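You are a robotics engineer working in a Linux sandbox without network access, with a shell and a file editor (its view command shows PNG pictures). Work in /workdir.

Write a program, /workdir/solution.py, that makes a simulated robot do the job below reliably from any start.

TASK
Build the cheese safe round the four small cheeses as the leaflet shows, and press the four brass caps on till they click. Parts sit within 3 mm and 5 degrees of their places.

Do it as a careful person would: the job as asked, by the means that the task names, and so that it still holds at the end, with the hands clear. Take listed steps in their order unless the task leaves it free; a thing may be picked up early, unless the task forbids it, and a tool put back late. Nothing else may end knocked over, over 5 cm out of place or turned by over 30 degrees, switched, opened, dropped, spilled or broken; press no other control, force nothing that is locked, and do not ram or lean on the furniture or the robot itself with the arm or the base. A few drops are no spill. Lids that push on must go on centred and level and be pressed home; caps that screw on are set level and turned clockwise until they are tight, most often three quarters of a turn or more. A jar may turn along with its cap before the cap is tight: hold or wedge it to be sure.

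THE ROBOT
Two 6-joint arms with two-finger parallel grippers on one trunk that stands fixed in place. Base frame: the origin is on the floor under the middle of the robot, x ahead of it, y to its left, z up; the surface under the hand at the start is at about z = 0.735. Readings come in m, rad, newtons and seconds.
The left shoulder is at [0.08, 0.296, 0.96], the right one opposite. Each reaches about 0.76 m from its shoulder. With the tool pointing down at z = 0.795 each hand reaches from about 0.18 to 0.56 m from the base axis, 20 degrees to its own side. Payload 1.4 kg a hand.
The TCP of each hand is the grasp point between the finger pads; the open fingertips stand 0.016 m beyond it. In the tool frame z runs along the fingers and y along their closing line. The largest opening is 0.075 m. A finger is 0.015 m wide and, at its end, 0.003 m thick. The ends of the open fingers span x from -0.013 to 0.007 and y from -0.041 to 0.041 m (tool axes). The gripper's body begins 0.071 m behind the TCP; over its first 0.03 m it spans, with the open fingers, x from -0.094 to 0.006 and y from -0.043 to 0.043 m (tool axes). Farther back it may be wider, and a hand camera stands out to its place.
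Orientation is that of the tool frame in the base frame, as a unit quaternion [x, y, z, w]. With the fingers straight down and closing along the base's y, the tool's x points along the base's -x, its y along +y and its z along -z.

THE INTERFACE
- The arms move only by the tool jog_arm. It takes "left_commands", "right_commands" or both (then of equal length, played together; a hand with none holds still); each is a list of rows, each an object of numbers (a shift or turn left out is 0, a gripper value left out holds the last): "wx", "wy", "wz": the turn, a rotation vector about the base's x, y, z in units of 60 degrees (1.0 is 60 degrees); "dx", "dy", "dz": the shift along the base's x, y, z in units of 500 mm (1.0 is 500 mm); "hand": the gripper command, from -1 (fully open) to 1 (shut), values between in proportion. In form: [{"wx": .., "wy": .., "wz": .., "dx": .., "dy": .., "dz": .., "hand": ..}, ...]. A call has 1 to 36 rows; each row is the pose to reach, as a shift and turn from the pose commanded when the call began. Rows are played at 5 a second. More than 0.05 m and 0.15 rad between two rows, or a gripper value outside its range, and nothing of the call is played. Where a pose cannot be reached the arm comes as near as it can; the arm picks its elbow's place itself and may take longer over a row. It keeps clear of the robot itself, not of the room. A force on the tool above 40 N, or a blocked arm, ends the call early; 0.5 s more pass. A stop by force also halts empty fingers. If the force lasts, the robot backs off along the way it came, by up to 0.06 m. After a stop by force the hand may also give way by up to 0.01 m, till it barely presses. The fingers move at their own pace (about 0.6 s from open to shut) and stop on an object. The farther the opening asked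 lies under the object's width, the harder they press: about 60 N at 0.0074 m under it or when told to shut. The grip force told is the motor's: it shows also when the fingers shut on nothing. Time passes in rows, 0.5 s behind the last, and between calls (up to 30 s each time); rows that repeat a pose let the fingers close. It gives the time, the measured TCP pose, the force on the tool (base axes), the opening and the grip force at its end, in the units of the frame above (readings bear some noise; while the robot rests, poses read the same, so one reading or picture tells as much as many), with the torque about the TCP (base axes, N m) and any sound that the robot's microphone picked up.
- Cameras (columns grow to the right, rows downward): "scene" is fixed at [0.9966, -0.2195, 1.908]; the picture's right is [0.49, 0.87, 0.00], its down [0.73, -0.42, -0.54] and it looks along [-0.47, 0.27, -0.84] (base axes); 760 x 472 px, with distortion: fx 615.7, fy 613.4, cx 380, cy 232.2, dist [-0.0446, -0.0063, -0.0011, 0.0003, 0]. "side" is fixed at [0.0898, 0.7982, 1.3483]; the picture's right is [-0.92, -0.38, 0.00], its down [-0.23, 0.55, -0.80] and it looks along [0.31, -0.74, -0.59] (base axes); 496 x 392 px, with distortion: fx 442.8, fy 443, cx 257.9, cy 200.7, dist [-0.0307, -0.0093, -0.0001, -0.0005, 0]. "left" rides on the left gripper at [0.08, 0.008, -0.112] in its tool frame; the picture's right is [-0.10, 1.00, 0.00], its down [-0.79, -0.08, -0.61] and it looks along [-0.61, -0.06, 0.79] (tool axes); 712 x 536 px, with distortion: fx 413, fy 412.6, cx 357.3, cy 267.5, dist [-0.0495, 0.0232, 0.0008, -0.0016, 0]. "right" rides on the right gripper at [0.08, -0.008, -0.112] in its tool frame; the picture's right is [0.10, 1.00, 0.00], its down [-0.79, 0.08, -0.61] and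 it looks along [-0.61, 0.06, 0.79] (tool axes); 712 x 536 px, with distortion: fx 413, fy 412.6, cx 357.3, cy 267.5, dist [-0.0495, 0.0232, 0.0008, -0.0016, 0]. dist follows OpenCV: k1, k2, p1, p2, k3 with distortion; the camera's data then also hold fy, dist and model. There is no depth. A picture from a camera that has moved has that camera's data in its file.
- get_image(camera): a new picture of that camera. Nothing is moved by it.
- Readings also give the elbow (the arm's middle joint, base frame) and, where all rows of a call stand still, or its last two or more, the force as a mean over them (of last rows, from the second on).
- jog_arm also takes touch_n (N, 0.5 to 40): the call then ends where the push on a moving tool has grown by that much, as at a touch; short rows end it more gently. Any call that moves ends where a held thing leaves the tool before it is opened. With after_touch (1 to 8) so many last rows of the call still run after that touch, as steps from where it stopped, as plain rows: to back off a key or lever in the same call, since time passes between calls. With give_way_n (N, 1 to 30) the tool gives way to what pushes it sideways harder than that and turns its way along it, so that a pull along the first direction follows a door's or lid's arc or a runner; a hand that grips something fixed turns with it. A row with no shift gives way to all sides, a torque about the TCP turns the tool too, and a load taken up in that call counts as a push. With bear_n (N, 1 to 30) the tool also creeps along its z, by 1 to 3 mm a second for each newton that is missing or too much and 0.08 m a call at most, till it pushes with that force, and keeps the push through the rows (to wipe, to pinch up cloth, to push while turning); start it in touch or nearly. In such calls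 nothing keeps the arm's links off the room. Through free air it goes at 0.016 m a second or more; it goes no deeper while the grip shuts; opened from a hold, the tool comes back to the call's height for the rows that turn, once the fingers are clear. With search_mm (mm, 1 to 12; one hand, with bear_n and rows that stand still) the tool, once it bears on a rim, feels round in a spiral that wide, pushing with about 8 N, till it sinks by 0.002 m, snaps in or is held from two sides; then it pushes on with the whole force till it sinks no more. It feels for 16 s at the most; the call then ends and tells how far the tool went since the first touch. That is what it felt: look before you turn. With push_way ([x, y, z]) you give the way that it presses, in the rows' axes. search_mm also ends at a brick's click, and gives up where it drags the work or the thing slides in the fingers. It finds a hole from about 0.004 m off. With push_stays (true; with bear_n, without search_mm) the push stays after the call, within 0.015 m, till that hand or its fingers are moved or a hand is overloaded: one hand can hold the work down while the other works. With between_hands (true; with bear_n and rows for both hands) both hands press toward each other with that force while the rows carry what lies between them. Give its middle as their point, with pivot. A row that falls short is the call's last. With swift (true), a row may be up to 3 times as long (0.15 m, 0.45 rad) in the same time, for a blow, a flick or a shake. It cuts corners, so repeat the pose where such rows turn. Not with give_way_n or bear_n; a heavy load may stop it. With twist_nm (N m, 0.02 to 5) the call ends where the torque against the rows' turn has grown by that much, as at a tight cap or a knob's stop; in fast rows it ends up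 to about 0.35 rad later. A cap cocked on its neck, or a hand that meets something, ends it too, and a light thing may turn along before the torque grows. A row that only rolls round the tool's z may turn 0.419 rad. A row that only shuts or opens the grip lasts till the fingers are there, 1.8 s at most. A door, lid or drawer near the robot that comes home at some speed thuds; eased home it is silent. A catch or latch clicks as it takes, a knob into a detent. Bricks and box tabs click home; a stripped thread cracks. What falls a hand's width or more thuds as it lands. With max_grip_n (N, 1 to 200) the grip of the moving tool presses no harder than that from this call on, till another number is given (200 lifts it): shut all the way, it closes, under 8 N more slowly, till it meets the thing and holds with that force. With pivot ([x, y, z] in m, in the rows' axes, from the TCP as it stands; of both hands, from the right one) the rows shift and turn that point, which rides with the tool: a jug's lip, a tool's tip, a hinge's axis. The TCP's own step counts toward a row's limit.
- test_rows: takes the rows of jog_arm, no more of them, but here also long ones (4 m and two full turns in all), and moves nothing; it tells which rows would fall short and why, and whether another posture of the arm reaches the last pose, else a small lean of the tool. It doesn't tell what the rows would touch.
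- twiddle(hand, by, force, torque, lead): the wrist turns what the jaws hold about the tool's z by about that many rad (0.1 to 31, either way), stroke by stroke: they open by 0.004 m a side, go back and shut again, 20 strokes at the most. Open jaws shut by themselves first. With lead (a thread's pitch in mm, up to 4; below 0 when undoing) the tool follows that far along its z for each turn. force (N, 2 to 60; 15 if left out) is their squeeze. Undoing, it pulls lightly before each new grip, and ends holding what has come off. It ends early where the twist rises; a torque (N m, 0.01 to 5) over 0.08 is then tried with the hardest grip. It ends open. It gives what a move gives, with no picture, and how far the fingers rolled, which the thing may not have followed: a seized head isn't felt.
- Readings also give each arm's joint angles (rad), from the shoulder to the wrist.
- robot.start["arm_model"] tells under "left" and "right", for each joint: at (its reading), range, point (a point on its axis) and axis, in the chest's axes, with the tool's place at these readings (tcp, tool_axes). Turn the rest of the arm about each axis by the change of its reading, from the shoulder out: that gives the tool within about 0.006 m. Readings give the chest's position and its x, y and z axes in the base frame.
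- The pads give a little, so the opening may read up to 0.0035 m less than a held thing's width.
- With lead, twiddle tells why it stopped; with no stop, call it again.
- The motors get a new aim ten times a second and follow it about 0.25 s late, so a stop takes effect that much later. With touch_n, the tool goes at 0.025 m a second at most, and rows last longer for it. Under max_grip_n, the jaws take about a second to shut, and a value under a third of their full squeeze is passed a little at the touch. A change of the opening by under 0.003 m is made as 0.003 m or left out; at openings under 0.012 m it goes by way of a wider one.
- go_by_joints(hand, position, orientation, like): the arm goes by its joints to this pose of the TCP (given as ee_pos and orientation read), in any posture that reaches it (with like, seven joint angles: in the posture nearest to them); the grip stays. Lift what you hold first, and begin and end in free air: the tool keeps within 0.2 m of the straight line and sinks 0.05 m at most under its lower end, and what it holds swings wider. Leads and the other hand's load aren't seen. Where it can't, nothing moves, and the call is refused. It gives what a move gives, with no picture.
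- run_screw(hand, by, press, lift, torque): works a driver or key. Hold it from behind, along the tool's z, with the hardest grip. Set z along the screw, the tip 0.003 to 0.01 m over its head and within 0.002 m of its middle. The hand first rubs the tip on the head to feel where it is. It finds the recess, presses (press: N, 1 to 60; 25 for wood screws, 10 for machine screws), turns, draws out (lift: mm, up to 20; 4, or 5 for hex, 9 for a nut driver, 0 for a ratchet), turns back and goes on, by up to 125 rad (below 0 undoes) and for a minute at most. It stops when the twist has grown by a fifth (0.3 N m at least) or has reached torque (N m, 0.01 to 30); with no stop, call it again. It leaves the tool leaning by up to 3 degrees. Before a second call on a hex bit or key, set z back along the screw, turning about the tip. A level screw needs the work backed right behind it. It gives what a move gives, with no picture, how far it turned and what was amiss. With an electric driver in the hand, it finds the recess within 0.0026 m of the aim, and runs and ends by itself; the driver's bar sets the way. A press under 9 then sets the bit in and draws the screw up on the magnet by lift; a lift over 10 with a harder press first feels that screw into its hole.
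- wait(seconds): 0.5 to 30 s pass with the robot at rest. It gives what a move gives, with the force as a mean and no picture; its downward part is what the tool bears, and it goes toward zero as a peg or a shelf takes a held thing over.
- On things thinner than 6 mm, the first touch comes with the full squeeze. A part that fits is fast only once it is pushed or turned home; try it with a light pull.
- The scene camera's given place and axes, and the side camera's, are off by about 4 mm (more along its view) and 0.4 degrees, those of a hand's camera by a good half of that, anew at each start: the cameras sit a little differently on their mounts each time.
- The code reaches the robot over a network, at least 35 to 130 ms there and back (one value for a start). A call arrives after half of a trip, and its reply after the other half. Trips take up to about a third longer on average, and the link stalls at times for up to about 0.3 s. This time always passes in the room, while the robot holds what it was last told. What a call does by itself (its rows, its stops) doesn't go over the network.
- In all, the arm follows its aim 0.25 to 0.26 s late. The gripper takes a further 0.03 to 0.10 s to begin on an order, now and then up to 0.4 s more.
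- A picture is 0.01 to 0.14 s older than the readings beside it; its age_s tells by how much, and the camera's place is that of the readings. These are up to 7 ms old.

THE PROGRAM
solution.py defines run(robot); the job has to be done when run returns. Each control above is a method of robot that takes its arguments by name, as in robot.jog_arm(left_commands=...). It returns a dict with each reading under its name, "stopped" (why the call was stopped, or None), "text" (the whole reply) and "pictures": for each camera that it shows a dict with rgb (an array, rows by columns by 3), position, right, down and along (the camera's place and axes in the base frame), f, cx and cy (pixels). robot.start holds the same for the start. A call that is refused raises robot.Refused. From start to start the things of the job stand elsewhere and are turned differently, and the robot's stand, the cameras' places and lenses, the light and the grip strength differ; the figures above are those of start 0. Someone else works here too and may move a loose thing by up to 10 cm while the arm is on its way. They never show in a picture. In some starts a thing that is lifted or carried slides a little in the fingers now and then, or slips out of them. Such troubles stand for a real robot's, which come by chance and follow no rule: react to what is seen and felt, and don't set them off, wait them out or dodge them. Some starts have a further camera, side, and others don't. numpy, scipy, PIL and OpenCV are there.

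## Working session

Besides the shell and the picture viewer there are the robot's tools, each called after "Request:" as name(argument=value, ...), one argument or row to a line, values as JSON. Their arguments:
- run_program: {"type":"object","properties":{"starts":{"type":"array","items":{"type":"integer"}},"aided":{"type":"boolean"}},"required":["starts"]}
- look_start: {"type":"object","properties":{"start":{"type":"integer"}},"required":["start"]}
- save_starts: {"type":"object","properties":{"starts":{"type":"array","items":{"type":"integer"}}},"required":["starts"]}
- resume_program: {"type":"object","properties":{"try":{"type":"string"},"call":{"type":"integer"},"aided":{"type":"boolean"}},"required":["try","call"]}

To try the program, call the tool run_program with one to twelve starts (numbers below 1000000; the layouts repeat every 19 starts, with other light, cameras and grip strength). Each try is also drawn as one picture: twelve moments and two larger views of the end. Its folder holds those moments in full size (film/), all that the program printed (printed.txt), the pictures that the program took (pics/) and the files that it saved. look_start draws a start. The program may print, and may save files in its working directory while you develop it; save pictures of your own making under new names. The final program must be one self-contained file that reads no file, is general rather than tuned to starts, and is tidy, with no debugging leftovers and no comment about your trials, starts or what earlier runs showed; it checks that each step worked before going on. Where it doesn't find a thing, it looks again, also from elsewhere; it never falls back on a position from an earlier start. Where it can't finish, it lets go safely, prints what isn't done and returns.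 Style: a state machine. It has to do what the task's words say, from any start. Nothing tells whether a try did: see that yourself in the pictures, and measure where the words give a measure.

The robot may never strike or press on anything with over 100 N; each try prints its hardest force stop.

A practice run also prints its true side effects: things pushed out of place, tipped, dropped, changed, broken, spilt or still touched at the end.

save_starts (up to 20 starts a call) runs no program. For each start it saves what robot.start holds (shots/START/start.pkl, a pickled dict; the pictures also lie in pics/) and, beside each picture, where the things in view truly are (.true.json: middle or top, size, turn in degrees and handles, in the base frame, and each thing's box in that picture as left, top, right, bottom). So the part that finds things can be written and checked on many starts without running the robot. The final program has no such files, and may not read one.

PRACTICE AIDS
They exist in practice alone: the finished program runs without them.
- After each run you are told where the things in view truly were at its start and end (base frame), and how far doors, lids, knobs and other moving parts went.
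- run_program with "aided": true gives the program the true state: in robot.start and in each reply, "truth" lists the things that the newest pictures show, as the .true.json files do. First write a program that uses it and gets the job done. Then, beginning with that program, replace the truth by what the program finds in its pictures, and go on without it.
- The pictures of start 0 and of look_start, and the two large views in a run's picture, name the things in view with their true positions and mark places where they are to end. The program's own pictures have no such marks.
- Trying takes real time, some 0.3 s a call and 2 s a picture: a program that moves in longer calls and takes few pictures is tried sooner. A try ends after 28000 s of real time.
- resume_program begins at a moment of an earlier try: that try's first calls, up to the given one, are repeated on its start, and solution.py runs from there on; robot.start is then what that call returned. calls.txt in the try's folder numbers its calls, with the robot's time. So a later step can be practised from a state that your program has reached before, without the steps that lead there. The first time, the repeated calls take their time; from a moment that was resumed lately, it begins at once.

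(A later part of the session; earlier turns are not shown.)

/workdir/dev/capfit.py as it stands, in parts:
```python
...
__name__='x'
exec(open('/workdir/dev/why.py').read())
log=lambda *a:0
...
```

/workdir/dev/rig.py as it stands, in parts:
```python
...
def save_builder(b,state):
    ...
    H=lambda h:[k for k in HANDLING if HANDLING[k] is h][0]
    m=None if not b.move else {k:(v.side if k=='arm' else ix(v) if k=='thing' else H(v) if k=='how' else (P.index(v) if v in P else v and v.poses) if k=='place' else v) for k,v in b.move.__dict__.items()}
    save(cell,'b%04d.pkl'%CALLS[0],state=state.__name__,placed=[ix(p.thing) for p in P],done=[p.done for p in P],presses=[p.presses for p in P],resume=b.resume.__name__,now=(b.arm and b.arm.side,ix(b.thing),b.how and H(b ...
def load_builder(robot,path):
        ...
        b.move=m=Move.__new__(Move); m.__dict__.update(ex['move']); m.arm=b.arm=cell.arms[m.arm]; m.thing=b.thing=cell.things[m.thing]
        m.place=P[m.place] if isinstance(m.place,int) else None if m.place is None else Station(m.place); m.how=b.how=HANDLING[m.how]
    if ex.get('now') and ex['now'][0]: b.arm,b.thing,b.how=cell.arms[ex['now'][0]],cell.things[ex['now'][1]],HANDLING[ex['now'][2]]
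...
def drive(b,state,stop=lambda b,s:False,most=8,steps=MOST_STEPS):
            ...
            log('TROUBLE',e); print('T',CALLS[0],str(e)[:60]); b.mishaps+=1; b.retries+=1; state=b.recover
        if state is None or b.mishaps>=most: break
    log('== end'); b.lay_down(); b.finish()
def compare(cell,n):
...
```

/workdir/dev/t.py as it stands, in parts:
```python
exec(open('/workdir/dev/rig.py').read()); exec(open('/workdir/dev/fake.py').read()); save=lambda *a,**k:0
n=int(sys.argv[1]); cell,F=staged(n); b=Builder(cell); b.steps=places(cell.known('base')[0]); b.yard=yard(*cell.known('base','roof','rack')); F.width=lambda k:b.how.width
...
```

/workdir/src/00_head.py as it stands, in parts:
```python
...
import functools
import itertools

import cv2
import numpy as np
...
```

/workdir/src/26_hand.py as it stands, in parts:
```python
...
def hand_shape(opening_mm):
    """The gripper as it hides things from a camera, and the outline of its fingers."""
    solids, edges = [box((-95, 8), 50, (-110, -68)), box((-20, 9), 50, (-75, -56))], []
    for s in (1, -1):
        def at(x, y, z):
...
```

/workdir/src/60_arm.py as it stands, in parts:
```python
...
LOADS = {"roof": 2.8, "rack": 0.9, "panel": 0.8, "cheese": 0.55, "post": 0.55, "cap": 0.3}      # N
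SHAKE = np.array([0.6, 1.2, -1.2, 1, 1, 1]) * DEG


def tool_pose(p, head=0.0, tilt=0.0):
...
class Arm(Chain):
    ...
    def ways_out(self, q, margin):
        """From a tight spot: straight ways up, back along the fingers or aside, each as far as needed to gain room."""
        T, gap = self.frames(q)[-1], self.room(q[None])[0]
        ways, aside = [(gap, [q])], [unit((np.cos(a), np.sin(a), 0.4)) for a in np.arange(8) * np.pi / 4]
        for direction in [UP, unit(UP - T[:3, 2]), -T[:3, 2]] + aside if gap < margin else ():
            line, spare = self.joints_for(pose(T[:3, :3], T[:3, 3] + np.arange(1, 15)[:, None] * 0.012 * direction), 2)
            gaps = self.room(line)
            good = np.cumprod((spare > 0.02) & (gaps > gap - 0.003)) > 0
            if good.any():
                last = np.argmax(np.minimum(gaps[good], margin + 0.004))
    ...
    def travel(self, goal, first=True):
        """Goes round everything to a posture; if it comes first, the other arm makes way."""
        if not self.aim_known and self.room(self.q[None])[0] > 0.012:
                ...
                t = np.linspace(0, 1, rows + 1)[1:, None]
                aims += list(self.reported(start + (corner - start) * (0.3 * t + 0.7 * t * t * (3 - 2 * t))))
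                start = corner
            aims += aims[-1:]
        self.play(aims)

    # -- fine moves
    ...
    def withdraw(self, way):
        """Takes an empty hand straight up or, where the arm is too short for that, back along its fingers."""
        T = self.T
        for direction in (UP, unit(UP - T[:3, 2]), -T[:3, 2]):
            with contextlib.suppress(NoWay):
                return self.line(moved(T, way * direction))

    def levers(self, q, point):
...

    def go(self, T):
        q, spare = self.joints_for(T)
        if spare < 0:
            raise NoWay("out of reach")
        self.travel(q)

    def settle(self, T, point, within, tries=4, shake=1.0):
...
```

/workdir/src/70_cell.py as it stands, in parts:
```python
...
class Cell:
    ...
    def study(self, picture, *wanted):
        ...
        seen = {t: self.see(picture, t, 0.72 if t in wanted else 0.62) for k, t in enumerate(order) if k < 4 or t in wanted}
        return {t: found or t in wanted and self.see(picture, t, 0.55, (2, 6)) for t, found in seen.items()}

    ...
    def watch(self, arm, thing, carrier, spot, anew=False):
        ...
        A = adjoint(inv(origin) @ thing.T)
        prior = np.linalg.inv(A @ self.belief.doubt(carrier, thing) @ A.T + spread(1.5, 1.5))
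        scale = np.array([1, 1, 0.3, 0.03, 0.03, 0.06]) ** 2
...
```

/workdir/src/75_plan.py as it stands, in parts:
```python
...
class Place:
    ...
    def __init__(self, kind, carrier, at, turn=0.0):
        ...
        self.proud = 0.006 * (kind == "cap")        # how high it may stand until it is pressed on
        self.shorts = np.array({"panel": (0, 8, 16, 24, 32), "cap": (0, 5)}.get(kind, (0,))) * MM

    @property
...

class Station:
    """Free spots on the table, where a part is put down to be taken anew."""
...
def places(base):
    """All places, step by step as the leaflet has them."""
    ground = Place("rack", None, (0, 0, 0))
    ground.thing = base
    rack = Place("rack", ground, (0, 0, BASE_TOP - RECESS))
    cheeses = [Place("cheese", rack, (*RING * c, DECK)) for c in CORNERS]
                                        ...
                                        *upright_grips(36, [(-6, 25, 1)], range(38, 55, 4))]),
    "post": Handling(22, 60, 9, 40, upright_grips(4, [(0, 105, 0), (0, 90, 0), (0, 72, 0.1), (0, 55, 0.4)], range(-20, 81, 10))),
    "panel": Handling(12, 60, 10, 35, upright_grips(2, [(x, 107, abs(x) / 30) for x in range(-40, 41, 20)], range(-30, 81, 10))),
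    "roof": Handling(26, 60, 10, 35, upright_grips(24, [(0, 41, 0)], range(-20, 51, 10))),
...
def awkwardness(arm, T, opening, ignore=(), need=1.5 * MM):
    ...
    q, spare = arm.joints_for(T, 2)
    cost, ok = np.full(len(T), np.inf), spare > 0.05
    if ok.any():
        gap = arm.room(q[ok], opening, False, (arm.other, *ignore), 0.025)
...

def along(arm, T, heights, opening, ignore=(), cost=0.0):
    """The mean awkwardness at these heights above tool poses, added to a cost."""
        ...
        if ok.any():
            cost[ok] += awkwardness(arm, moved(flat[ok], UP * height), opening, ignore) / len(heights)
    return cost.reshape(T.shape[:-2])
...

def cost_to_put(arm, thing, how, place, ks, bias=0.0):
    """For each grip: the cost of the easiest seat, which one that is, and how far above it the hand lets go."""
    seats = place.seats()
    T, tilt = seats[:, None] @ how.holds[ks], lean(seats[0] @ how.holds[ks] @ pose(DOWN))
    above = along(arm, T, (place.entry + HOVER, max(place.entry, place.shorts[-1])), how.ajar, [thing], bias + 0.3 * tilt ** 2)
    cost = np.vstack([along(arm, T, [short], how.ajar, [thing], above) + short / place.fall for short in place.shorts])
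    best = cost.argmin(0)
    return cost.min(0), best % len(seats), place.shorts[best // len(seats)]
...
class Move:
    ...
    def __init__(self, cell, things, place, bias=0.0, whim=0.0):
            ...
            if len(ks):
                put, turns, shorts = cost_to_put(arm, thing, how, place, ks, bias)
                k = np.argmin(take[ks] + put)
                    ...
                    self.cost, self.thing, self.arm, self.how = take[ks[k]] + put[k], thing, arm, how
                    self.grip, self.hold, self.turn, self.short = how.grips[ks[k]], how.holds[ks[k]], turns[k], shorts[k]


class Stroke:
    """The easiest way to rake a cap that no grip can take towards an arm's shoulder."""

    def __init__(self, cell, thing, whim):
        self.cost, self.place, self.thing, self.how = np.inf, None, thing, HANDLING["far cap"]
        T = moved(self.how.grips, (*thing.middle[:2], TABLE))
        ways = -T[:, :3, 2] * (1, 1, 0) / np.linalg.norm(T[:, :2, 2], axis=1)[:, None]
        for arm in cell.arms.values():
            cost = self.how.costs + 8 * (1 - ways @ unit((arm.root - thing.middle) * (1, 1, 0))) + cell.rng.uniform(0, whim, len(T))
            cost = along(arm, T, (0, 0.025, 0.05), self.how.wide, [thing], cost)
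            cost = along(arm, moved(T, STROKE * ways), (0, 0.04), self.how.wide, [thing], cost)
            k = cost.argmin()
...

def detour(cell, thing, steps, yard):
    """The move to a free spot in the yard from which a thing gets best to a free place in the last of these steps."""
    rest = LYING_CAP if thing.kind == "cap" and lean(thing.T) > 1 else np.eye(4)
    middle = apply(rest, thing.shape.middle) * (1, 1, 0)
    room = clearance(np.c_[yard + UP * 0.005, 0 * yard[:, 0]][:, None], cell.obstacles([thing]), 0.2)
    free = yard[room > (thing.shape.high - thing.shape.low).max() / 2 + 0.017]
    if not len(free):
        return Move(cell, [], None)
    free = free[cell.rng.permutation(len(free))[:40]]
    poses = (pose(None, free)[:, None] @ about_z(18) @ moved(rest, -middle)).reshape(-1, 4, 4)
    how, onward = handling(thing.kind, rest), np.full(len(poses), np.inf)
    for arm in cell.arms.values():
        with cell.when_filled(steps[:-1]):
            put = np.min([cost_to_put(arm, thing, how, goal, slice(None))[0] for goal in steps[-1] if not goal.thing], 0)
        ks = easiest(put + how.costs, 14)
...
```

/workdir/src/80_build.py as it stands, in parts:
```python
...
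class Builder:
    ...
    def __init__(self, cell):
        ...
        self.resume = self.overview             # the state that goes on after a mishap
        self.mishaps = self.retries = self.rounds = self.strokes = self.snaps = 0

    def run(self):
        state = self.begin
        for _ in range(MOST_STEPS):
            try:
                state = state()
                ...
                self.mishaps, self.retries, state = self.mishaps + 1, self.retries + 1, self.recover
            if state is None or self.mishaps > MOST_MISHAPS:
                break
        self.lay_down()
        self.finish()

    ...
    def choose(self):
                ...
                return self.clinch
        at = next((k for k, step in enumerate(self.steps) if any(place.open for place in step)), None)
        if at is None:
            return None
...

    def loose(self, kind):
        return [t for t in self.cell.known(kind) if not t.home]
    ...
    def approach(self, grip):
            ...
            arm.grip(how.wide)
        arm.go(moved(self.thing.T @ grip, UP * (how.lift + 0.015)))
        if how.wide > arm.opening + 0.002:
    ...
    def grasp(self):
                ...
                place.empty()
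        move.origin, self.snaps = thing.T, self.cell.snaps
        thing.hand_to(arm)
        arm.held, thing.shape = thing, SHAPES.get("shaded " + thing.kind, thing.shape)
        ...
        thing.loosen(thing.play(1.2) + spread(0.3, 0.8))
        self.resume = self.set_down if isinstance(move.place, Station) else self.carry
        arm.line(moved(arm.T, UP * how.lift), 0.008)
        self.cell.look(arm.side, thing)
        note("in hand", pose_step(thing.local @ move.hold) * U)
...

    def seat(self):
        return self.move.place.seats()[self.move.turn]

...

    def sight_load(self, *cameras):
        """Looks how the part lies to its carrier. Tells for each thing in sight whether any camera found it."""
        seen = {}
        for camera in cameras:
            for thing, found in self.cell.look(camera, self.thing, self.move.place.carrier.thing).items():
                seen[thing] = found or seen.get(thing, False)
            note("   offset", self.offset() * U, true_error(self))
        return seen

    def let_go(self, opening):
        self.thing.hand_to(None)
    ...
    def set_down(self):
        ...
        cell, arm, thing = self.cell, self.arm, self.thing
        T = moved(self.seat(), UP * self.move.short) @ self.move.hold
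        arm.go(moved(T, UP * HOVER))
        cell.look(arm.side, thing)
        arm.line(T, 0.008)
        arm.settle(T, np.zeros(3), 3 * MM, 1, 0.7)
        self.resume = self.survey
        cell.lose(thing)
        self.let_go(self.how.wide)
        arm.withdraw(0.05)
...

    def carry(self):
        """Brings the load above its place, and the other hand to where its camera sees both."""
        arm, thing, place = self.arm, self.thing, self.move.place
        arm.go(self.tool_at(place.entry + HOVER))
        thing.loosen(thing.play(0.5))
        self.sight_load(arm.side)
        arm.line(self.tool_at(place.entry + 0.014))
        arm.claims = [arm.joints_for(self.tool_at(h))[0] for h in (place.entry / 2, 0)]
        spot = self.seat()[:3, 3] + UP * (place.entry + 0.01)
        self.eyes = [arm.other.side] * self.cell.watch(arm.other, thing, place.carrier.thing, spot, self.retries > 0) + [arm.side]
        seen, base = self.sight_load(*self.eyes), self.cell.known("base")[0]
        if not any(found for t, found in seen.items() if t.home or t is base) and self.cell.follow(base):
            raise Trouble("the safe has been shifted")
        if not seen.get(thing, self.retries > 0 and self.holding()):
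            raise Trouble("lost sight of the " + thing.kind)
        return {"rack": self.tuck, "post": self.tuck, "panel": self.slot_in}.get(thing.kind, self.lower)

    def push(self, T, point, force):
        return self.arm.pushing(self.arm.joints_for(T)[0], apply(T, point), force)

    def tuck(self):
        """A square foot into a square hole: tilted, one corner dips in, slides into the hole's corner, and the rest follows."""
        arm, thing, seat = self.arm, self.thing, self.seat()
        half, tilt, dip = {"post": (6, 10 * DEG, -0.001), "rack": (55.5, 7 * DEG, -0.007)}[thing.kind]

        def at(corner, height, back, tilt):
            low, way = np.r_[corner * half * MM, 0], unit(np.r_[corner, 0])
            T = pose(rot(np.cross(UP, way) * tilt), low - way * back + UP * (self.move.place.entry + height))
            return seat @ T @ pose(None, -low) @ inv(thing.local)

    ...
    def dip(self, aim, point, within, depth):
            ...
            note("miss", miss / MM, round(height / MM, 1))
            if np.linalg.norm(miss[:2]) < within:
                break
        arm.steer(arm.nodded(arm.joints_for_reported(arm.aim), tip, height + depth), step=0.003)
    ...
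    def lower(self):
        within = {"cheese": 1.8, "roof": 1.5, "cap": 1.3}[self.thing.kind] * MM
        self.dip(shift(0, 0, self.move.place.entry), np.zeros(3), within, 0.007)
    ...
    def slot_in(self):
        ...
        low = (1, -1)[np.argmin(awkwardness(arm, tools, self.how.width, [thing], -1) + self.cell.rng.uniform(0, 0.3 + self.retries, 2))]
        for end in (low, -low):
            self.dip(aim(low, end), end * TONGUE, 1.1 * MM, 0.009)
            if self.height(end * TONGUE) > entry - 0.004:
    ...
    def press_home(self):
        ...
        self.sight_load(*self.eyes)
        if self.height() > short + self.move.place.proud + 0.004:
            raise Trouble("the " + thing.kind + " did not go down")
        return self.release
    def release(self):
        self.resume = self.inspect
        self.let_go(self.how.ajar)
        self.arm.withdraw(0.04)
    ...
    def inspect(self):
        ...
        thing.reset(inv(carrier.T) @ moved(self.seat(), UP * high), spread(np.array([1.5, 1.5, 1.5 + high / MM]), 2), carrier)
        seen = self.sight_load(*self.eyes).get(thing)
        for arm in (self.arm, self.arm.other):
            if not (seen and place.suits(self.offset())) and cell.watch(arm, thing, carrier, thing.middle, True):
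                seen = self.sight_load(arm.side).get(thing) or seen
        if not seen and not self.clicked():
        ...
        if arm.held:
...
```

```bash
cd /workdir; cp -r src /tmp/src_035; cat > /tmp/e.py <<'E'
exec(open('/workdir/dev/ed.py').read())
sub('26_hand.py',
('''    solids, edges = [box((-95, 8), 50, (-110, -68)), box((-20, 9), 50, (-75, -56))], []
''','''    camera = Solid(apply(pose(ry(-38 * DEG), (0.0795, 0, -0.112)), box(21, 21, (-28, -10)).corners))
    solids, edges = [box((-95, 8), 50, (-110, -68)), box((-20, 9), 50, (-75, -56)), box((0, 85), 7, (-135, -122)), camera], []
'''))
sub('60_arm.py',
('''SHAKE = np.array([0.6, 1.2, -1.2, 1, 1, 1]) * DEG
''','''SHAKE = np.array([0.6, 1.2, -1.2, 1, 1, 1]) * DEG
DRAG = np.array([0.1, 0.15]) * DEG      # how far shoulder and elbow trail as they lift, for each N m that they bear
'''),
('''        """From a tight spot: straight ways up, back along the fingers or aside, each as far as needed to gain room."""
        T, gap = self.frames(q)[-1], self.room(q[None])[0]
        ways, aside = [(gap, [q])], [unit((np.cos(a), np.sin(a), 0.4)) for a in np.arange(8) * np.pi / 4]
        for direction in [UP, unit(UP - T[:3, 2]), -T[:3, 2]] + aside if gap < margin else ():
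            line, spare = self.joints_for(pose(T[:3, :3], T[:3, 3] + np.arange(1, 15)[:, None] * 0.012 * direction), 2)
            gaps = self.room(line)
            good = np.cumprod((spare > 0.02) & (gaps > gap - 0.003)) > 0
''','''        """From a tight spot: ways up, back along the fingers or aside, each as far as needed to gain room."""
        T, gap, steps = self.frames(q)[-1], self.room(q[None])[0], np.arange(1, 15)[:, None] * 0.012
        directions = [UP, unit(UP - T[:3, 2]), -T[:3, 2]] + [unit((np.cos(a), np.sin(a), 0.4)) for a in np.arange(8) * np.pi / 4]
        lines = list(self.joints_for(moved(T, steps * np.array(directions)[:, None]), 2)[0]) if gap < margin else []
        ways = [(gap, [q])]
        for line in lines and [lines[0], self.nodded(q, np.zeros(3), -steps), *lines[1:]]:
            gaps = self.room(line)
            good = np.cumprod((self.spare(line) > min(0.02, self.spare(q) - 0.01)) & (gaps > gap - 0.003)) > 0
'''),
('''        """Goes round everything to a posture; if it comes first, the other arm makes way."""''',
 '''        """Goes round everything to a posture, aiming high for the joints' drag. If it comes first, the other arm makes way."""'''),
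('''                aims += list(self.reported(start + (corner - start) * (0.3 * t + 0.7 * t * t * (3 - 2 * t))))
                start = corner
            aims += aims[-1:]
        self.play(aims)
''','''                aims += list(start + (corner - start) * (0.3 * t + 0.7 * t * t * (3 - 2 * t)))
                start = corner
            aims += aims[-1:]
        aims = np.array(aims)
        aims[:-1, 1:3] -= DRAG * self.strain(aims[:-1])[:, :2]
        self.play(list(self.reported(aims)))
'''),
('''        """Takes an empty hand straight up or, where the arm is too short for that, back along its fingers."""
        T = self.T
        for direction in (UP, unit(UP - T[:3, 2]), -T[:3, 2]):
            with contextlib.suppress(NoWay):
                return self.line(moved(T, way * direction))
''','''        """Takes the hand straight up. If the arm is too short for that, an empty hand backs along its fingers, or the shoulder lifts."""
        T, step = self.T, 0.008 if self.held else 0.015
        for direction in (UP,) if self.held else (UP, unit(UP - T[:3, 2]), -T[:3, 2]):
            with contextlib.suppress(NoWay):
                return self.line(moved(T, way * direction), step)
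        return self.steer(self.nodded(self.q, np.zeros(3), -way), step=step)
'''),
('''    def go(self, T):
        q, spare = self.joints_for(T)
        if spare < 0:
            raise NoWay("out of reach")
        self.travel(q)
''','''    def above(self, T, height):
        """The posture for a tool pose raised by some height. Where the arm is too short for that, the shoulder does the rest."""
        heights = np.linspace(height, 0, 8)
        q, spare = self.joints_for(moved(T, heights[:, None] * UP))
        if spare.max() <= 0:
            raise NoWay("out of reach")
        k = np.argmax(spare > min(0.1, 0.7 * spare.max()))
        return self.nodded(q[k], np.zeros(3), heights[k] - height)
'''))
sub('70_cell.py',
('''        prior = np.linalg.inv(A @ self.belief.doubt(carrier, thing) @ A.T + spread(1.5, 1.5))''',
 '''        prior = np.linalg.inv(9 * A @ self.belief.doubt(carrier, thing) @ A.T + spread(0.7, 0.7))'''))
sub('75_plan.py',
('''        self.shorts = np.array({"panel": (0, 8, 16, 24, 32), "cap": (0, 5)}.get(kind, (0,))) * MM
''','''        self.shorts = np.array({"panel": (0, 8, 16, 24, 32, 48), "cap": (0, 5)}.get(kind, (0,))) * MM
        self.near = 0.034 if kind == "panel" else 0.014                 # how high above its entry it is clear of the safe
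        self.slack = {"panel": 0.056, "cap": 0.015}.get(kind, 0.004)    # from how high it goes down by itself
'''),
('''class Station:''','''class Slot(Place):
    """Where a post or a panel stood at first, and can be put back."""

    def __init__(self, row, local):
        super().__init__(ROWS[row.kind][0], SimpleNamespace(thing=row), local[:3, 3] / MM, heading(local[:3, 0]))
        self.entry, self.shorts, self.near, self.slack = row.shape.high[2] - local[2, 3], np.zeros(1), 0.014, 0.005

    def fill(self, thing, seat):
        thing.reset(inv(self.carrier.thing.T) @ seat, spread(0.7, 0.6), self.carrier.thing)


def free_slots(cell, thing):
    slots = [Slot(row, local) for row in cell.known(*ROWS) for local in ROWS[row.kind][1] if ROWS[row.kind][0] == thing.kind]
    others = [t for t in cell.known(thing.kind) if t is not thing]
    return [slot for slot in slots if all(apart(slot.seats()[0], t.T)[0] > 0.03 for t in others)]


class Station:'''),
('''    ground = Place("rack", None, (0, 0, 0))
    ground.thing = base
''','''    ground = SimpleNamespace(thing=base)
'''),
('''    "post": Handling(22, 60, 9, 40, upright_grips(4, [(0, 105, 0), (0, 90, 0), (0, 72, 0.1), (0, 55, 0.4)], range(-20, 81, 10))),
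''','''    "post": Handling(22, 60, 9, 40, [*upright_grips(4, [(0, 105, 0), (0, 90, 0)], range(-20, 81, 10)),
                                     *upright_grips(4, [(0, 72, 0.1), (0, 55, 0.4)], range(30, 81, 10))]),
'''),
('''    cost, ok = np.full(len(T), np.inf), spare > 0.05
''','''    cost, ok = np.full(len(T), np.inf), spare > 0.05 * (need > 0)
'''),
('''def along(arm, T, heights, opening, ignore=(), cost=0.0):''','''def along(arm, T, heights, opening, ignore, cost, need=1.5 * MM):'''),
('''opening, ignore) / len(heights)''','''opening, ignore, need) / len(heights)'''),
('''def cost_to_put(arm, thing, how, place, ks, bias=0.0):
    """For each grip: the cost of the easiest seat, which one that is, and how far above it the hand lets go."""
    seats = place.seats()
    T, tilt = seats[:, None] @ how.holds[ks], lean(seats[0] @ how.holds[ks] @ pose(DOWN))
    above = along(arm, T, (place.entry + HOVER, max(place.entry, place.shorts[-1])), how.ajar, [thing], bias + 0.3 * tilt ** 2)
    cost = np.vstack([along(arm, T, [short], how.ajar, [thing], above) + short / place.fall for short in place.shorts])
''','''def cost_to_put(arm, thing, how, place, holds, bias=0.0):
    """For each hold: the cost of the easiest seat, which one that is, and how far above it the hand lets go.
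    Before the thing is in the hand, there has to be some room to spare."""
    seats, (hover, need) = place.seats(), (0.006, -MM) if arm.held else (HOVER, 1.5 * MM)
    T, tilt = seats[:, None] @ holds, lean(seats[0] @ holds @ pose(DOWN))
    above = along(arm, T, (place.entry + hover, max(place.entry, place.shorts[-1])), how.ajar, [thing], bias + 0.3 * tilt ** 2, need)
    cost = np.vstack([along(arm, T, [short], how.ajar, [thing], above, need) + short / place.fall for short in place.shorts])
'''),
('''cost_to_put(arm, thing, how, place, ks, bias)''','''cost_to_put(arm, thing, how, place, how.holds[ks], bias)'''),
('''how.holds[ks[k]], turns[k], shorts[k]
''','''how.holds[ks[k]], turns[k], shorts[k]

    def revise(self, places):
        """Picks a seat for the thing as it now lies in the fingers, rather the one that it had. Tells whether there is any."""
        options = []
        for place in (place for place in places if len(place.seats())):
            other = (np.arange(len(place.seats())) != self.turn) | (place is not self.place)
            put = cost_to_put(self.arm, self.thing, self.how, place, inv(self.thing.local)[None], 1.5 * other[:, None])
            options.append((*(each[0] for each in put), place))
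        cost, *choice = min(options, key=lambda option: option[0], default=[np.inf])
        if np.isfinite(cost):
            self.turn, self.short, self.place = choice
        return bool(np.isfinite(cost))
'''),
('''def detour(cell, thing, steps, yard):
    """The move to a free spot in the yard from which a thing gets best to a free place in the last of these steps."""
    rest = LYING_CAP if thing.kind == "cap" and lean(thing.T) > 1 else np.eye(4)
    middle = apply(rest, thing.shape.middle) * (1, 1, 0)
    room = clearance(np.c_[yard + UP * 0.005, 0 * yard[:, 0]][:, None], cell.obstacles([thing]), 0.2)
    free = yard[room > (thing.shape.high - thing.shape.low).max() / 2 + 0.017]
    if not len(free):
        return Move(cell, [], None)
    free = free[cell.rng.permutation(len(free))[:40]]
    poses = (pose(None, free)[:, None] @ about_z(18) @ moved(rest, -middle)).reshape(-1, 4, 4)
    how, onward''','''def free_poses(cell, thing, yard, rest=np.eye(4)):
    """Poses on some free spots of the yard, for a thing that rests in a certain way."""
    middle = apply(rest, thing.shape.middle) * (1, 1, 0)
    room = clearance(np.c_[yard + UP * 0.005, 0 * yard[:, 0]][:, None], cell.obstacles([thing]), 0.2)
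    free = yard[room > np.abs(rest[:2, :3] @ (thing.shape.high - thing.shape.low)).max() / 2 + 0.017]
    free = free[cell.rng.permutation(len(free))[:40]]
    return (pose(None, free)[:, None] @ about_z(18) @ moved(rest, -middle)).reshape(-1, 4, 4)


def detour(cell, thing, steps, yard):
    """The move to a free spot in the yard from which a thing gets best to a free place in the last of these steps."""
    rest = LYING_CAP if thing.kind == "cap" and lean(thing.T) > 1 else np.eye(4)
    poses = free_poses(cell, thing, yard, rest)
    how, onward'''),
('''goal, slice(None))[0]''','''goal, how.holds)[0]'''))
sub('80_build.py',
('''        self.mishaps = self.retries = self.rounds = self.strokes = self.snaps = 0
''','''        self.mishaps = self.retries = self.fumbles = self.rounds = self.strokes = self.snaps = 0
        self.weary = False                      # it gives up as soon as the hands are empty
'''),
('''        for _ in range(MOST_STEPS):
''','''        for count in range(MOST_STEPS + 30):
'''),
('''            if state is None or self.mishaps > MOST_MISHAPS:
                break
        self.lay_down()
''','''            self.weary = count > MOST_STEPS or self.mishaps > MOST_MISHAPS
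            if state is None or self.weary and not (self.arm and self.arm.held):
                break
'''),
('''        arm.go(moved(self.thing.T @ grip, UP * (how.lift + 0.015)))''','''        arm.travel(arm.above(self.thing.T @ grip, how.lift + 0.015))'''),
('''        move.origin, self.snaps = thing.T, self.cell.snaps
''','''        move.origin, self.snaps, self.fumbles = thing.T, self.cell.snaps, 0
'''),
('''        self.resume = self.set_down if isinstance(move.place, Station) else self.carry
        arm.line(moved(arm.T, UP * how.lift), 0.008)
''','''        self.resume = self.reconsider
        arm.withdraw(how.lift)
'''),
('''    def seat(self):
''','''    def reconsider(self):
        """Picks the seat for the load as it lies in the fingers. A load that has none, or has failed often, is put back."""
        cell, thing, move = self.cell, self.thing, self.move
        if isinstance(move.place, Station) and self.fumbles < 2 and move.revise([move.place]):
            return self.set_down
        free, slots = [place for place in sum(self.steps, []) if place.kind == thing.kind and not place.thing], free_slots(cell, thing)
        stations = [] if slots and not (self.weary and self.fumbles % 3 == 2) else [Station(free_poses(cell, thing, self.yard))]
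        for choice in (free, stations, slots) if self.fumbles % 6 < 4 and not self.weary else (stations, slots, free):
            if move.revise(choice):
                note("reconsider", type(move.place).__name__, self.seat()[:3, 3], move.turn, move.short)
                return self.set_down if choice is stations else self.carry
        raise Trouble("no place for the " + thing.kind + " is within reach")

    def seat(self):
'''),
('''        T = moved(self.seat(), UP * self.move.short) @ self.move.hold
        arm.go(moved(T, UP * HOVER))
        cell.look(arm.side, thing)
        arm.line(T, 0.008)
        arm.settle(T, np.zeros(3), 3 * MM, 1, 0.7)
        self.resume = self.survey
        cell.lose(thing)
''','''        arm.travel(arm.above(self.tool_at(self.move.short), HOVER))
        cell.look(arm.side, thing)
        arm.line(self.tool_at(self.move.short), 0.008)
        arm.settle(self.tool_at(self.move.short), np.zeros(3), 3 * MM, 1, 0.7)
        self.resume = self.survey
        cell.misplace(thing, self.seat())
'''))
block('80_build.py','    def carry(self):','    def push(self','''    def carry(self):
        """Brings the load above its place, and the other hand to where its camera sees both: to several spots, if doubt is left."""
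        cell, arm, thing, move, place = self.cell, self.arm, self.thing, self.move, self.move.place
        arm.travel(arm.above(self.tool_at(place.entry), max(HOVER, place.near)))
        thing.loosen(thing.play(0.5))
        self.sight_load(arm.side)
        arm.steer(arm.above(self.tool_at(place.entry), place.near))
        arm.claims = [arm.joints_for(self.tool_at(h))[0] for h in (place.entry, place.entry / 2, 0)]
        spot, carrier, seen = self.seat()[:3, 3] + UP * (place.entry + 0.01), place.carrier.thing, set()
        for view in range(3):
            self.eyes = [arm.other.side] * cell.watch(arm.other, thing, carrier, spot, view + self.retries > 0) + [arm.side]
            seen |= self.sight_load(*self.eyes)
            note("doubt", np.sqrt(np.linalg.eigvalsh(cell.belief.doubt(carrier, thing)[:2, :2]).max()) / MM)
            if np.linalg.eigvalsh(cell.belief.doubt(carrier, thing)[:2, :2]).max() < (0.45 * MM) ** 2:
                break
        if not any(t.home or t.kind == "base" for t in seen) and cell.follow(cell.known("base")[0]):
            raise Trouble("the safe has been shifted")
        if thing not in seen and not (self.retries and self.holding()):
            raise Trouble("lost sight of the " + thing.kind)
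        turn = move.turn
        if not move.revise([place]):
            raise Trouble("the " + thing.kind + " lies badly in the fingers")
        if move.turn != turn:
            return self.carry
        if thing.kind == "panel" and not isinstance(place, Slot):
            return self.slot_in
        return self.tuck if thing.kind in ("rack", "post") else self.lower

''')
block('80_build.py','    def sight_load(','    def let_go(','''    def sight_load(self, *cameras):
        """Looks how the part lies to its carrier. Gives the things that were found."""
        seen = set()
        for camera in cameras:
            seen |= {t for t, found in self.cell.look(camera, self.thing, self.move.place.carrier.thing).items() if found}
            note("   offset", self.offset() * U, true_error(self))
        return seen

''')
block('80_build.py','    def lay_down(','    def finish(','')
sub('80_build.py',
('''            if np.linalg.norm(miss[:2]) < within:
''','''            if height > 0.017:
                raise Trouble("the " + thing.kind + " is caught on something")
            if np.linalg.norm(miss[:2]) < within:
'''),
('''{"cheese": 1.8, "roof": 1.5, "cap": 1.3}[self.thing.kind] * MM''','''{"cheese": 1.8, "roof": 1.5}.get(self.thing.kind, 1.3) * MM'''),
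('''        for end in (low, -low):
''','''        arm.steer(arm.above(self.tool_at(entry), 0.014), step=0.008)
        for end in (low, -low):
'''),
('''        if self.height() > short + self.move.place.proud + 0.004:
''','''        if self.height() > self.move.place.slack or np.linalg.norm(self.offset()[:2]) > 0.007:
'''),
('''        self.resume = self.inspect
        self.let_go''','''        self.resume, self.move.origin = self.inspect, self.thing.T
        self.let_go'''),
('''        seen = self.sight_load(*self.eyes).get(thing)
''','''        seen = thing in self.sight_load(*self.eyes)
'''),
('''                seen = self.sight_load(arm.side).get(thing) or seen
        if not seen and not self.clicked():
            cell.lose(thing)
''','''                seen = thing in self.sight_load(arm.side) or seen
        if not seen and not self.clicked():
            cell.misplace(thing, self.move.origin)
'''),
('''            self.retries, self.rounds, cell.dropped = 0, 1, []
''','''            self.retries, self.rounds, cell.dropped = 0 if thing.home else self.retries, 1, []
'''),
('''        if arm.held:
            thing.loosen(thing.play(2))
''','''        if arm.held:
            self.fumbles += 1
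            thing.loosen(thing.play(2))
'''),
('''        if over and arm.held and self.height() < self.move.place.entry + 0.02:
            try:
                arm.line(moved(arm.T, UP * (self.move.place.entry + 0.02 - self.height())), 0.008)
            except NoWay:
                return self.release
''','''        if over and arm.held and self.height() < self.move.place.entry + HOVER:
            arm.withdraw(self.move.place.entry + HOVER + 0.005 - self.height())
'''))
sub('00_head.py',('import itertools\n','import itertools\nfrom types import SimpleNamespace\n'))
sub('/workdir/dev/rig.py',
("        if state is None or b.mishaps>=most: break\n    log('== end'); b.lay_down(); b.finish()","        b.weary=b.mishaps>=most\n        if state is None or b.weary and not (b.arm and b.arm.held) or b.mishaps>most+8: break\n    log('== end'); b.finish()"),
("(P.index(v) if v in P else v and v.poses) if k=='place'","(P.index(v) if v in P else ('slot',ix(v.carrier.thing),v.local) if isinstance(v,Slot) else v and v.poses) if k=='place'"),
("None if m.place is None else Station(m.place)","None if m.place is None else Slot(cell.things[m.place[1]],m.place[2]) if isinstance(m.place,tuple) else Station(m.place)"))
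E
python3 /tmp/e.py; cat src/00_head.py; cat dev/t.py dev/fake.py; grep -n "cost_to_put\|\.go(" dev/*.py src/*.py | cut -c1-120
```

```text
"""Build the little cheese safe: rack, cheeses, posts, panels, roof and caps, in the leaflet's order."""
import collections
import contextlib
import functools
import itertools
from types import SimpleNamespace

import cv2
import numpy as np
from scipy.spatial import ConvexHull
from scipy.spatial.transform import Rotation

MM = 0.001
DEG = np.pi / 180
UP = np.array([0.0, 0.0, 1.0])
SIDES = ("left", "right")
TABLE = 0.735

exec(open('/workdir/dev/rig.py').read()); exec(open('/workdir/dev/fake.py').read()); save=lambda *a,**k:0
n=int(sys.argv[1]); cell,F=staged(n); b=Builder(cell); b.steps=places(cell.known('base')[0]); b.yard=yard(*cell.known('base','roof','rack')); F.width=lambda k:b.how.width
for t in cell.known('cap'):
    if t.middle[1]>.45: t.known=False
import inspect
F.heard=lambda:'snap' if any(f.function=='clinch' and f.frame.f_locals.get('force')==22 for f in inspect.stack(0)) else None
Place.suits=lambda p,o:True
LOADS.update({k:0 for k in LOADS})
Cell.study=lambda cell,cam,*w:{t:True for t in w}
def scan(cell,pic):
    t=b.thing
    if not t.known and t.kind=='cap': t.local=pose(rz(heading(t.T[:3,2])),(*t.T[:2,3],TABLE))@LYING_CAP
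    t.known=t.sure=True; cell.unseen[:]=False
Cell.scan=scan
if len(sys.argv)<3: note=lambda *a:log(*a) if a[0]=='move' else 0; _l=log; log=lambda *a:0 if a[0]=='==' else _l(*a)
_path=Arm.path_to
def path_to(arm,goal,margin=.022):
    r=_path(arm,goal,margin)
    if not r: print('nopath',CALLS[0],arm.side,margin); pickle.dump(dict(state_of(cell),extra=dict(side=arm.side,goal=goal)),open('/tmp/noway%d.pkl'%n,'wb'))
    return r
Arm.path_to=path_to
t0=time.time(); drive(b,b.choose,most=4); print(time.time()-t0,F.rows,CALLS)
# kinematic stand-in robot: perfect arms, no pictures
class Fake:
    class Refused(Exception): pass
    def __init__(s,n):
        s.start=pickle.load(open(f'/workdir/shots/{n}/start.pkl','rb')); s.start['truth']=things_of(n)
        s.C={k:Chain(Belief(),k,np.zeros(6)) for k in SIDES}
        s.T={k:pose(Rotation.from_quat(s.start[k+'_orientation']).as_matrix(),s.start[k+'_ee_pos']) for k in SIDES}; s.op={k:.075 for k in SIDES}; s.width=lambda k:0; s.rows=0; s.heard=lambda:None
    def reply(s):
        r=dict(stopped=None,text='',pictures={},heard=s.heard())
        for k in SIDES:
            q=s.C[k].joints_for_reported(s.T[k]); T=s.C[k].reported(q); q=q*(np.ones(6) if k=='right' else np.array([-1,1,1,1,-1,-1]))+[0,0,0,0,np.pi/2,0]
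            r.update({k+'_joint angles':list(np.insert(q,2,0)),k+'_ee_pos':T[:3,3],k+'_orientation':Rotation.from_matrix(T[:3,:3]).as_quat(),k+'_opening':s.op[k],k+'_grasp_force':0,k+'_wrist_force':[0,0,0]})
        return r
    def get_image(s,camera): return dict(pictures={camera:s.start['pictures'][camera]})
    def go_by_joints(s,hand,position,orientation): s.T[hand]=pose(Rotation.from_quat(orientation).as_matrix(),position); return s.reply()
    def jog_arm(s,**kw):
        for k in SIDES:
            rows=kw.get(k+'_commands')
            if not rows: continue
            assert len(rows)<=36; T0=last=s.T[k]; s.rows+=len(rows)
            for r in rows:
                T=pose(rot(np.array([r['wx'],r['wy'],r['wz']])*60*DEG)@T0[:3,:3],T0[:3,3]+np.array([r['dx'],r['dy'],r['dz']])*.5); a,b=apart(last,T); last=T
                if a>.05 or b>.15: raise s.Refused('step %.3f %.3f'%(a,b))
                if 'hand' in r: s.op[k]=(1-r['hand'])/2*.075 if r['hand']<.99 else s.width(k)
            s.T[k]=last
        return s.reply()
def fixtures(cell):
    P=np.array([t.T[:3,3] for t in cell.known('post')]); d=P[P[:,1].argmax()]-P[P[:,1].argmin()]
    add_thing(cell,'stand',pose(rz(heading(d)),(*P.mean(0)[:2],TABLE)),spread(3,.3))
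    P=np.array([t.T[:3,3] for t in cell.known('panel')]); d=P[P[:,0].argmax()]-P[P[:,0].argmin()]
    add_thing(cell,'holder',pose(rz(heading(d)),(*P.mean(0)[:2],TABLE)),spread(3,.3))
def blind():
    Cell.look=lambda cell,cam,*w:{t:True for t in w}
def staged(n):
    "a cell for layout n with everything known: fixed cameras for leaflet and caps, truth for the rest"
    import gc; FITS.clear(); gc.collect()
    p='/workdir/dev/cells/%d.pkl'%n
    if not os.path.exists(p):
        cell=Cell(Counted(Fake(n))); truth=cell.robot.start['truth']; cell.robot.start['truth']=[t for t in truth if 'cap' not in t['name']]
        seed_from_truth(cell); fixtures(cell)
        for m in (n,n+19):
            c=Cell(Counted(Fake(m))); Builder(c).begin()
            for k in('leaflet','cap'):
                for t in c.known(k):
                    T=moved(t.T,(cell.known('base')[0].T[:3,3]-c.known('base')[0].T[:3,3])*[1,1,0])
                    if len(cell.known(k))<KIT[k] and all(np.linalg.norm(u.T[:3,3]-T[:3,3])>.035 for u in cell.known(k)) and (k!='leaflet' or abs(heading(T[:3,0]))<.15):
                        if k=='cap': T=pose(rz(heading(T[:3,2]))@ry(np.pi/2),(*T[:2,3],TABLE+.009))
                        add_thing(cell,k,T,spread(1,1))
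        os.makedirs('/workdir/dev/cells',exist_ok=True); pickle.dump(state_of(cell),open(p,'wb'))
    F=Fake(n); cell=cell_from(pickle.load(open(p,'rb')),Counted(F)); return cell,F
dev/why.py:19:        print('place',p.seats()[0][:3,3],[[round(cost_to_put(a,None,HANDLING[h],p,slice(None))[0].min(),1)
src/75_plan.py:196:def cost_to_put(arm, thing, how, place, holds, bias=0.0):
src/75_plan.py:221:                put, turns, shorts = cost_to_put(arm, thing, how, place, how.holds[ks], bias)
src/75_plan.py:232:            put = cost_to_put(self.arm, self.thing, self.how, place, inv(self.thing.local)[None], 1.5
src/75_plan.py:277:            put = np.min([cost_to_put(arm, thing, how, goal, how.holds)[0] for goal in steps[-1] if n
```

```bash
cd /workdir; cat > /tmp/e.py <<'E'
exec(open('/workdir/dev/ed.py').read())
block('80_build.py','    def sight_load(','    def let_go(','''    def sight_load(self, *cameras, seen=()):
        """Looks how the part lies to its carrier. Tells for each thing in sight whether any camera has found it."""
        seen = dict(seen)
        for camera in cameras:
            for thing, found in self.cell.look(camera, self.thing, self.move.place.carrier.thing).items():
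                seen[thing] = found or seen.get(thing, False)
            note("   offset", self.offset() * U, true_error(self))
        return seen

''')
sub('80_build.py',
('place.carrier.thing, set()','place.carrier.thing, {}'),
('seen |= self.sight_load(*self.eyes)','seen = self.sight_load(*self.eyes, seen=seen)'),
('if not any(t.home or t.kind == "base" for t in seen) and','if not any(found for t, found in seen.items() if t.home or t.kind == "base") and'),
('if thing not in seen and not (self.retries and self.holding()):','if not seen.get(thing, self.retries > 0 and self.holding()):'),
('seen = thing in self.sight_load(*self.eyes)','seen = self.sight_load(*self.eyes).get(thing)'),
('seen = thing in self.sight_load(arm.side) or seen','seen = self.sight_load(arm.side).get(thing) or seen'),
('''        free, slots = [place for place in sum(self.steps, []) if place.kind == thing.kind and not place.thing], free_slots(cell, thing)
''','''        free, slots = [place for place in self.steps[self.stage()] if place.kind == thing.kind and not place.thing], free_slots(cell, thing)
'''),
('''        at = next((k for k, step in enumerate(self.steps) if any(place.open for place in step)), None)
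''','''        at = self.stage()
'''),
('''    def loose(self, kind):''','''    def stage(self):
        """Which of the leaflet's steps is due; None after the last."""
        return next((k for k, step in enumerate(self.steps) if any(place.open for place in step)), None)

    def loose(self, kind):'''))
sub('75_plan.py',('"cap": 0.015}.get(kind, 0.004)','"cap": 0.010}.get(kind, 0.004)'))
sub('70_cell.py',
('''        return {t: found or t in wanted and self.see(picture, t, 0.55, (2, 6)) for t, found in seen.items()}''',
 '''        slips = {t: (2, 6, 14) if isinstance(t.parent, Arm) and t.kind in LANDMARKS else (2, 6) for t in wanted}
        return {t: found or t in wanted and self.see(picture, t, 0.55, slips[t]) for t, found in seen.items()}'''))
sub('/workdir/dev/why.py',('p,slice(None))','p,HANDLING[h].holds)'))
E
python3 /tmp/e.py; export OMP_NUM_THREADS=1; (python3 dev/t.py 7 2>&1 | cut -c1-150 > /tmp/t7.txt &  python3 dev/t.py 8 2>&1 | cut -c1-150 > /tmp/t8.txt; wait); cat /tmp/t7.txt; tail -12 /tmp/t8.txt
```

```text
[0] move rack right 0.6 [ 0.59 -0.09  0.73] Place tilt 29 29 [0.48 0.11 0.76] [ 0.  0. 38.] 0.0
[34] move cheese left 0.5 [0.34 0.02 0.74] Place tilt 12 12 [0.52 0.08 0.77] [ 0.  0. 24.] 0.0
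[72] move cheese left 0.4 [0.34 0.09 0.74] Place tilt 5 5 [0.51 0.14 0.77] [ 0.  0. 24.] 0.0
[109] move cheese left 0.5 [0.29 0.2  0.73] Place tilt 5 5 [0.45 0.14 0.77] [ 0.  0. 24.] 0.0
[143] move cheese left 0.5 [ 0.41 -0.05  0.73] Place tilt 2 2 [0.46 0.08 0.77] [ 0.  0. 24.] 0.0
[178] move post left 0.9 [0.59 0.25 0.74] Place tilt 30 30 [0.56 0.04 0.75] [  0.   0. 105.] 0.0
[214] move post left 0.8 [0.6  0.3  0.74] Place tilt 30 30 [0.42 0.04 0.75] [  0.   0. 105.] 0.0
[249] move post left 0.8 [0.6  0.35 0.74] Place tilt 30 30 [0.41 0.18 0.75] [  0.   0. 105.] 0.0
[283] move post left 0.7 [0.61 0.4  0.74] Place tilt 30 30 [0.55 0.18 0.75] [ 0.  0. 90.] 0.0
[319] move panel left 4.6 [0.49 0.33 0.74] Place tilt 60 60 [0.55 0.11 0.76] [-20.   0. 107.] 0.0
[366] move panel left 0.7 [0.34 0.34 0.74] Place tilt 30 30 [0.41 0.11 0.76] [  0.   0. 107.] 0.0
[415] move panel left 0.7 [0.44 0.33 0.74] Place tilt 30 30 [0.49 0.04 0.76] [  0.   0. 107.] 0.0
[463] move panel left 0.3 [0.39 0.34 0.74] Place tilt 20 20 [0.48 0.18 0.76] [  0.   0. 107.] 0.0
[509] move roof left 1.0 [ 0.4  -0.23  0.73] Place tilt 40 40 [0.48 0.11 0.87] [ 0.  0. 41.] 0.0
[548] move cap left 3.4 [ 0.5  -0.07  0.74] Place tilt 51 40 [0.56 0.04 0.89] [-10.74   1.2   15.89] 0.005
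[597] HEARD snap
[600] move cap right 4.4 [ 0.57 -0.23  0.74] Place tilt 32 60 [0.41 0.18 0.89] [-12.42   1.62  13.5 ] 0.005
[644] HEARD snap
[647] move cap right 2.8 [ 0.76 -0.21  0.74] Place tilt 56 35 [0.42 0.04 0.89] [-10.07   1.07  16.37] 0.005
[691] HEARD snap
[694] move cap right 4.2 [0.63 0.01 0.74] Station tilt 50 50 [ 0.37 -0.15  0.74] [-7.22  0.    2.11] 0.001
[710] move cap left 1.9 [ 0.37 -0.15  0.74] Place tilt 25 65 [0.55 0.18 0.89] [-8.25  0.   12.8 ] 0.005
[767] HEARD snap
[770] == end
The cheese safe is built.
71.3822181224823 4900 [771]
[689] move cap right 4.0 [ 0.77 -0.17  0.74] NoneType tilt 64 STROKE [-45.  -0.   0.] bank 64.00000000000001
[699] move cap right 4.0 [ 0.77 -0.17  0.74] NoneType tilt 64 STROKE [-45.  -0.   0.] bank 64.00000000000001
[709] move cap right 4.5 [ 0.77 -0.17  0.74] NoneType tilt 64 STROKE [-45.  -0.   0.] bank 64.00000000000001
[719] move cap right 4.3 [ 0.77 -0.17  0.74] NoneType tilt 64 STROKE [-45.  -0.   0.] bank 64.00000000000001
[729] move cap right 4.5 [ 0.77 -0.17  0.74] NoneType tilt 68 STROKE [-45.  -0.   0.] bank 68.0
[739] move cap right 4.4 [ 0.77 -0.17  0.74] NoneType tilt 68 STROKE [-45.  -0.   0.] bank 68.0
[749] move cap right 4.4 [ 0.65 -0.02  0.74] Station tilt 50 50 [ 0.41 -0.28  0.74] [-7.22 -1.2   2.21] 0.001
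[766] move cap right 4.4 [ 0.41 -0.28  0.74] Place tilt 16 80 [0.56 0.13 0.89] [-12.04  -1.84  10.56] 0.005
[813] HEARD snap
[855] == end
Not done: 2 x cap
111.0707311630249 5263 [857]
```

```bash
cd /workdir; ls; wc -l src/*; cat dev/batch.py; ls runs | tail -20; free -m
```

```text
dev
pics
runs
shots
solution.py
src
start0
v
    18 src/00_head.py
    99 src/10_math.py
   168 src/20_solids.py
   123 src/25_parts.py
    50 src/26_hand.py
    82 src/30_camera.py
   107 src/40_fit.py
    94 src/45_seek.py
   201 src/50_belief.py
   315 src/60_arm.py
   381 src/70_cell.py
   283 src/75_plan.py
   481 src/80_build.py
  2402 total
exec(open('/workdir/dev/rig.py').read())
def run(robot):
    t0=time.process_time(); cell=Cell(Counted(robot)); b=Builder(cell); drive(b,b.begin,most=14); print(CALLS[0],'calls',round(time.process_time()-t0),'s cpu')
029_start27
030_start28
031_start27
032_start28
033_start27
034_start27
035_start38
035_start39
035_start40
035_start41
035_start45
035_start46
035_start47
035_start48
035_start50
035_start52
035_start55
035_start56
036_start45
037_start45
               total        used        free      shared  buff/cache   available
Mem:            3984         327        3711          13         139        3657
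Swap:              0           0           0
```

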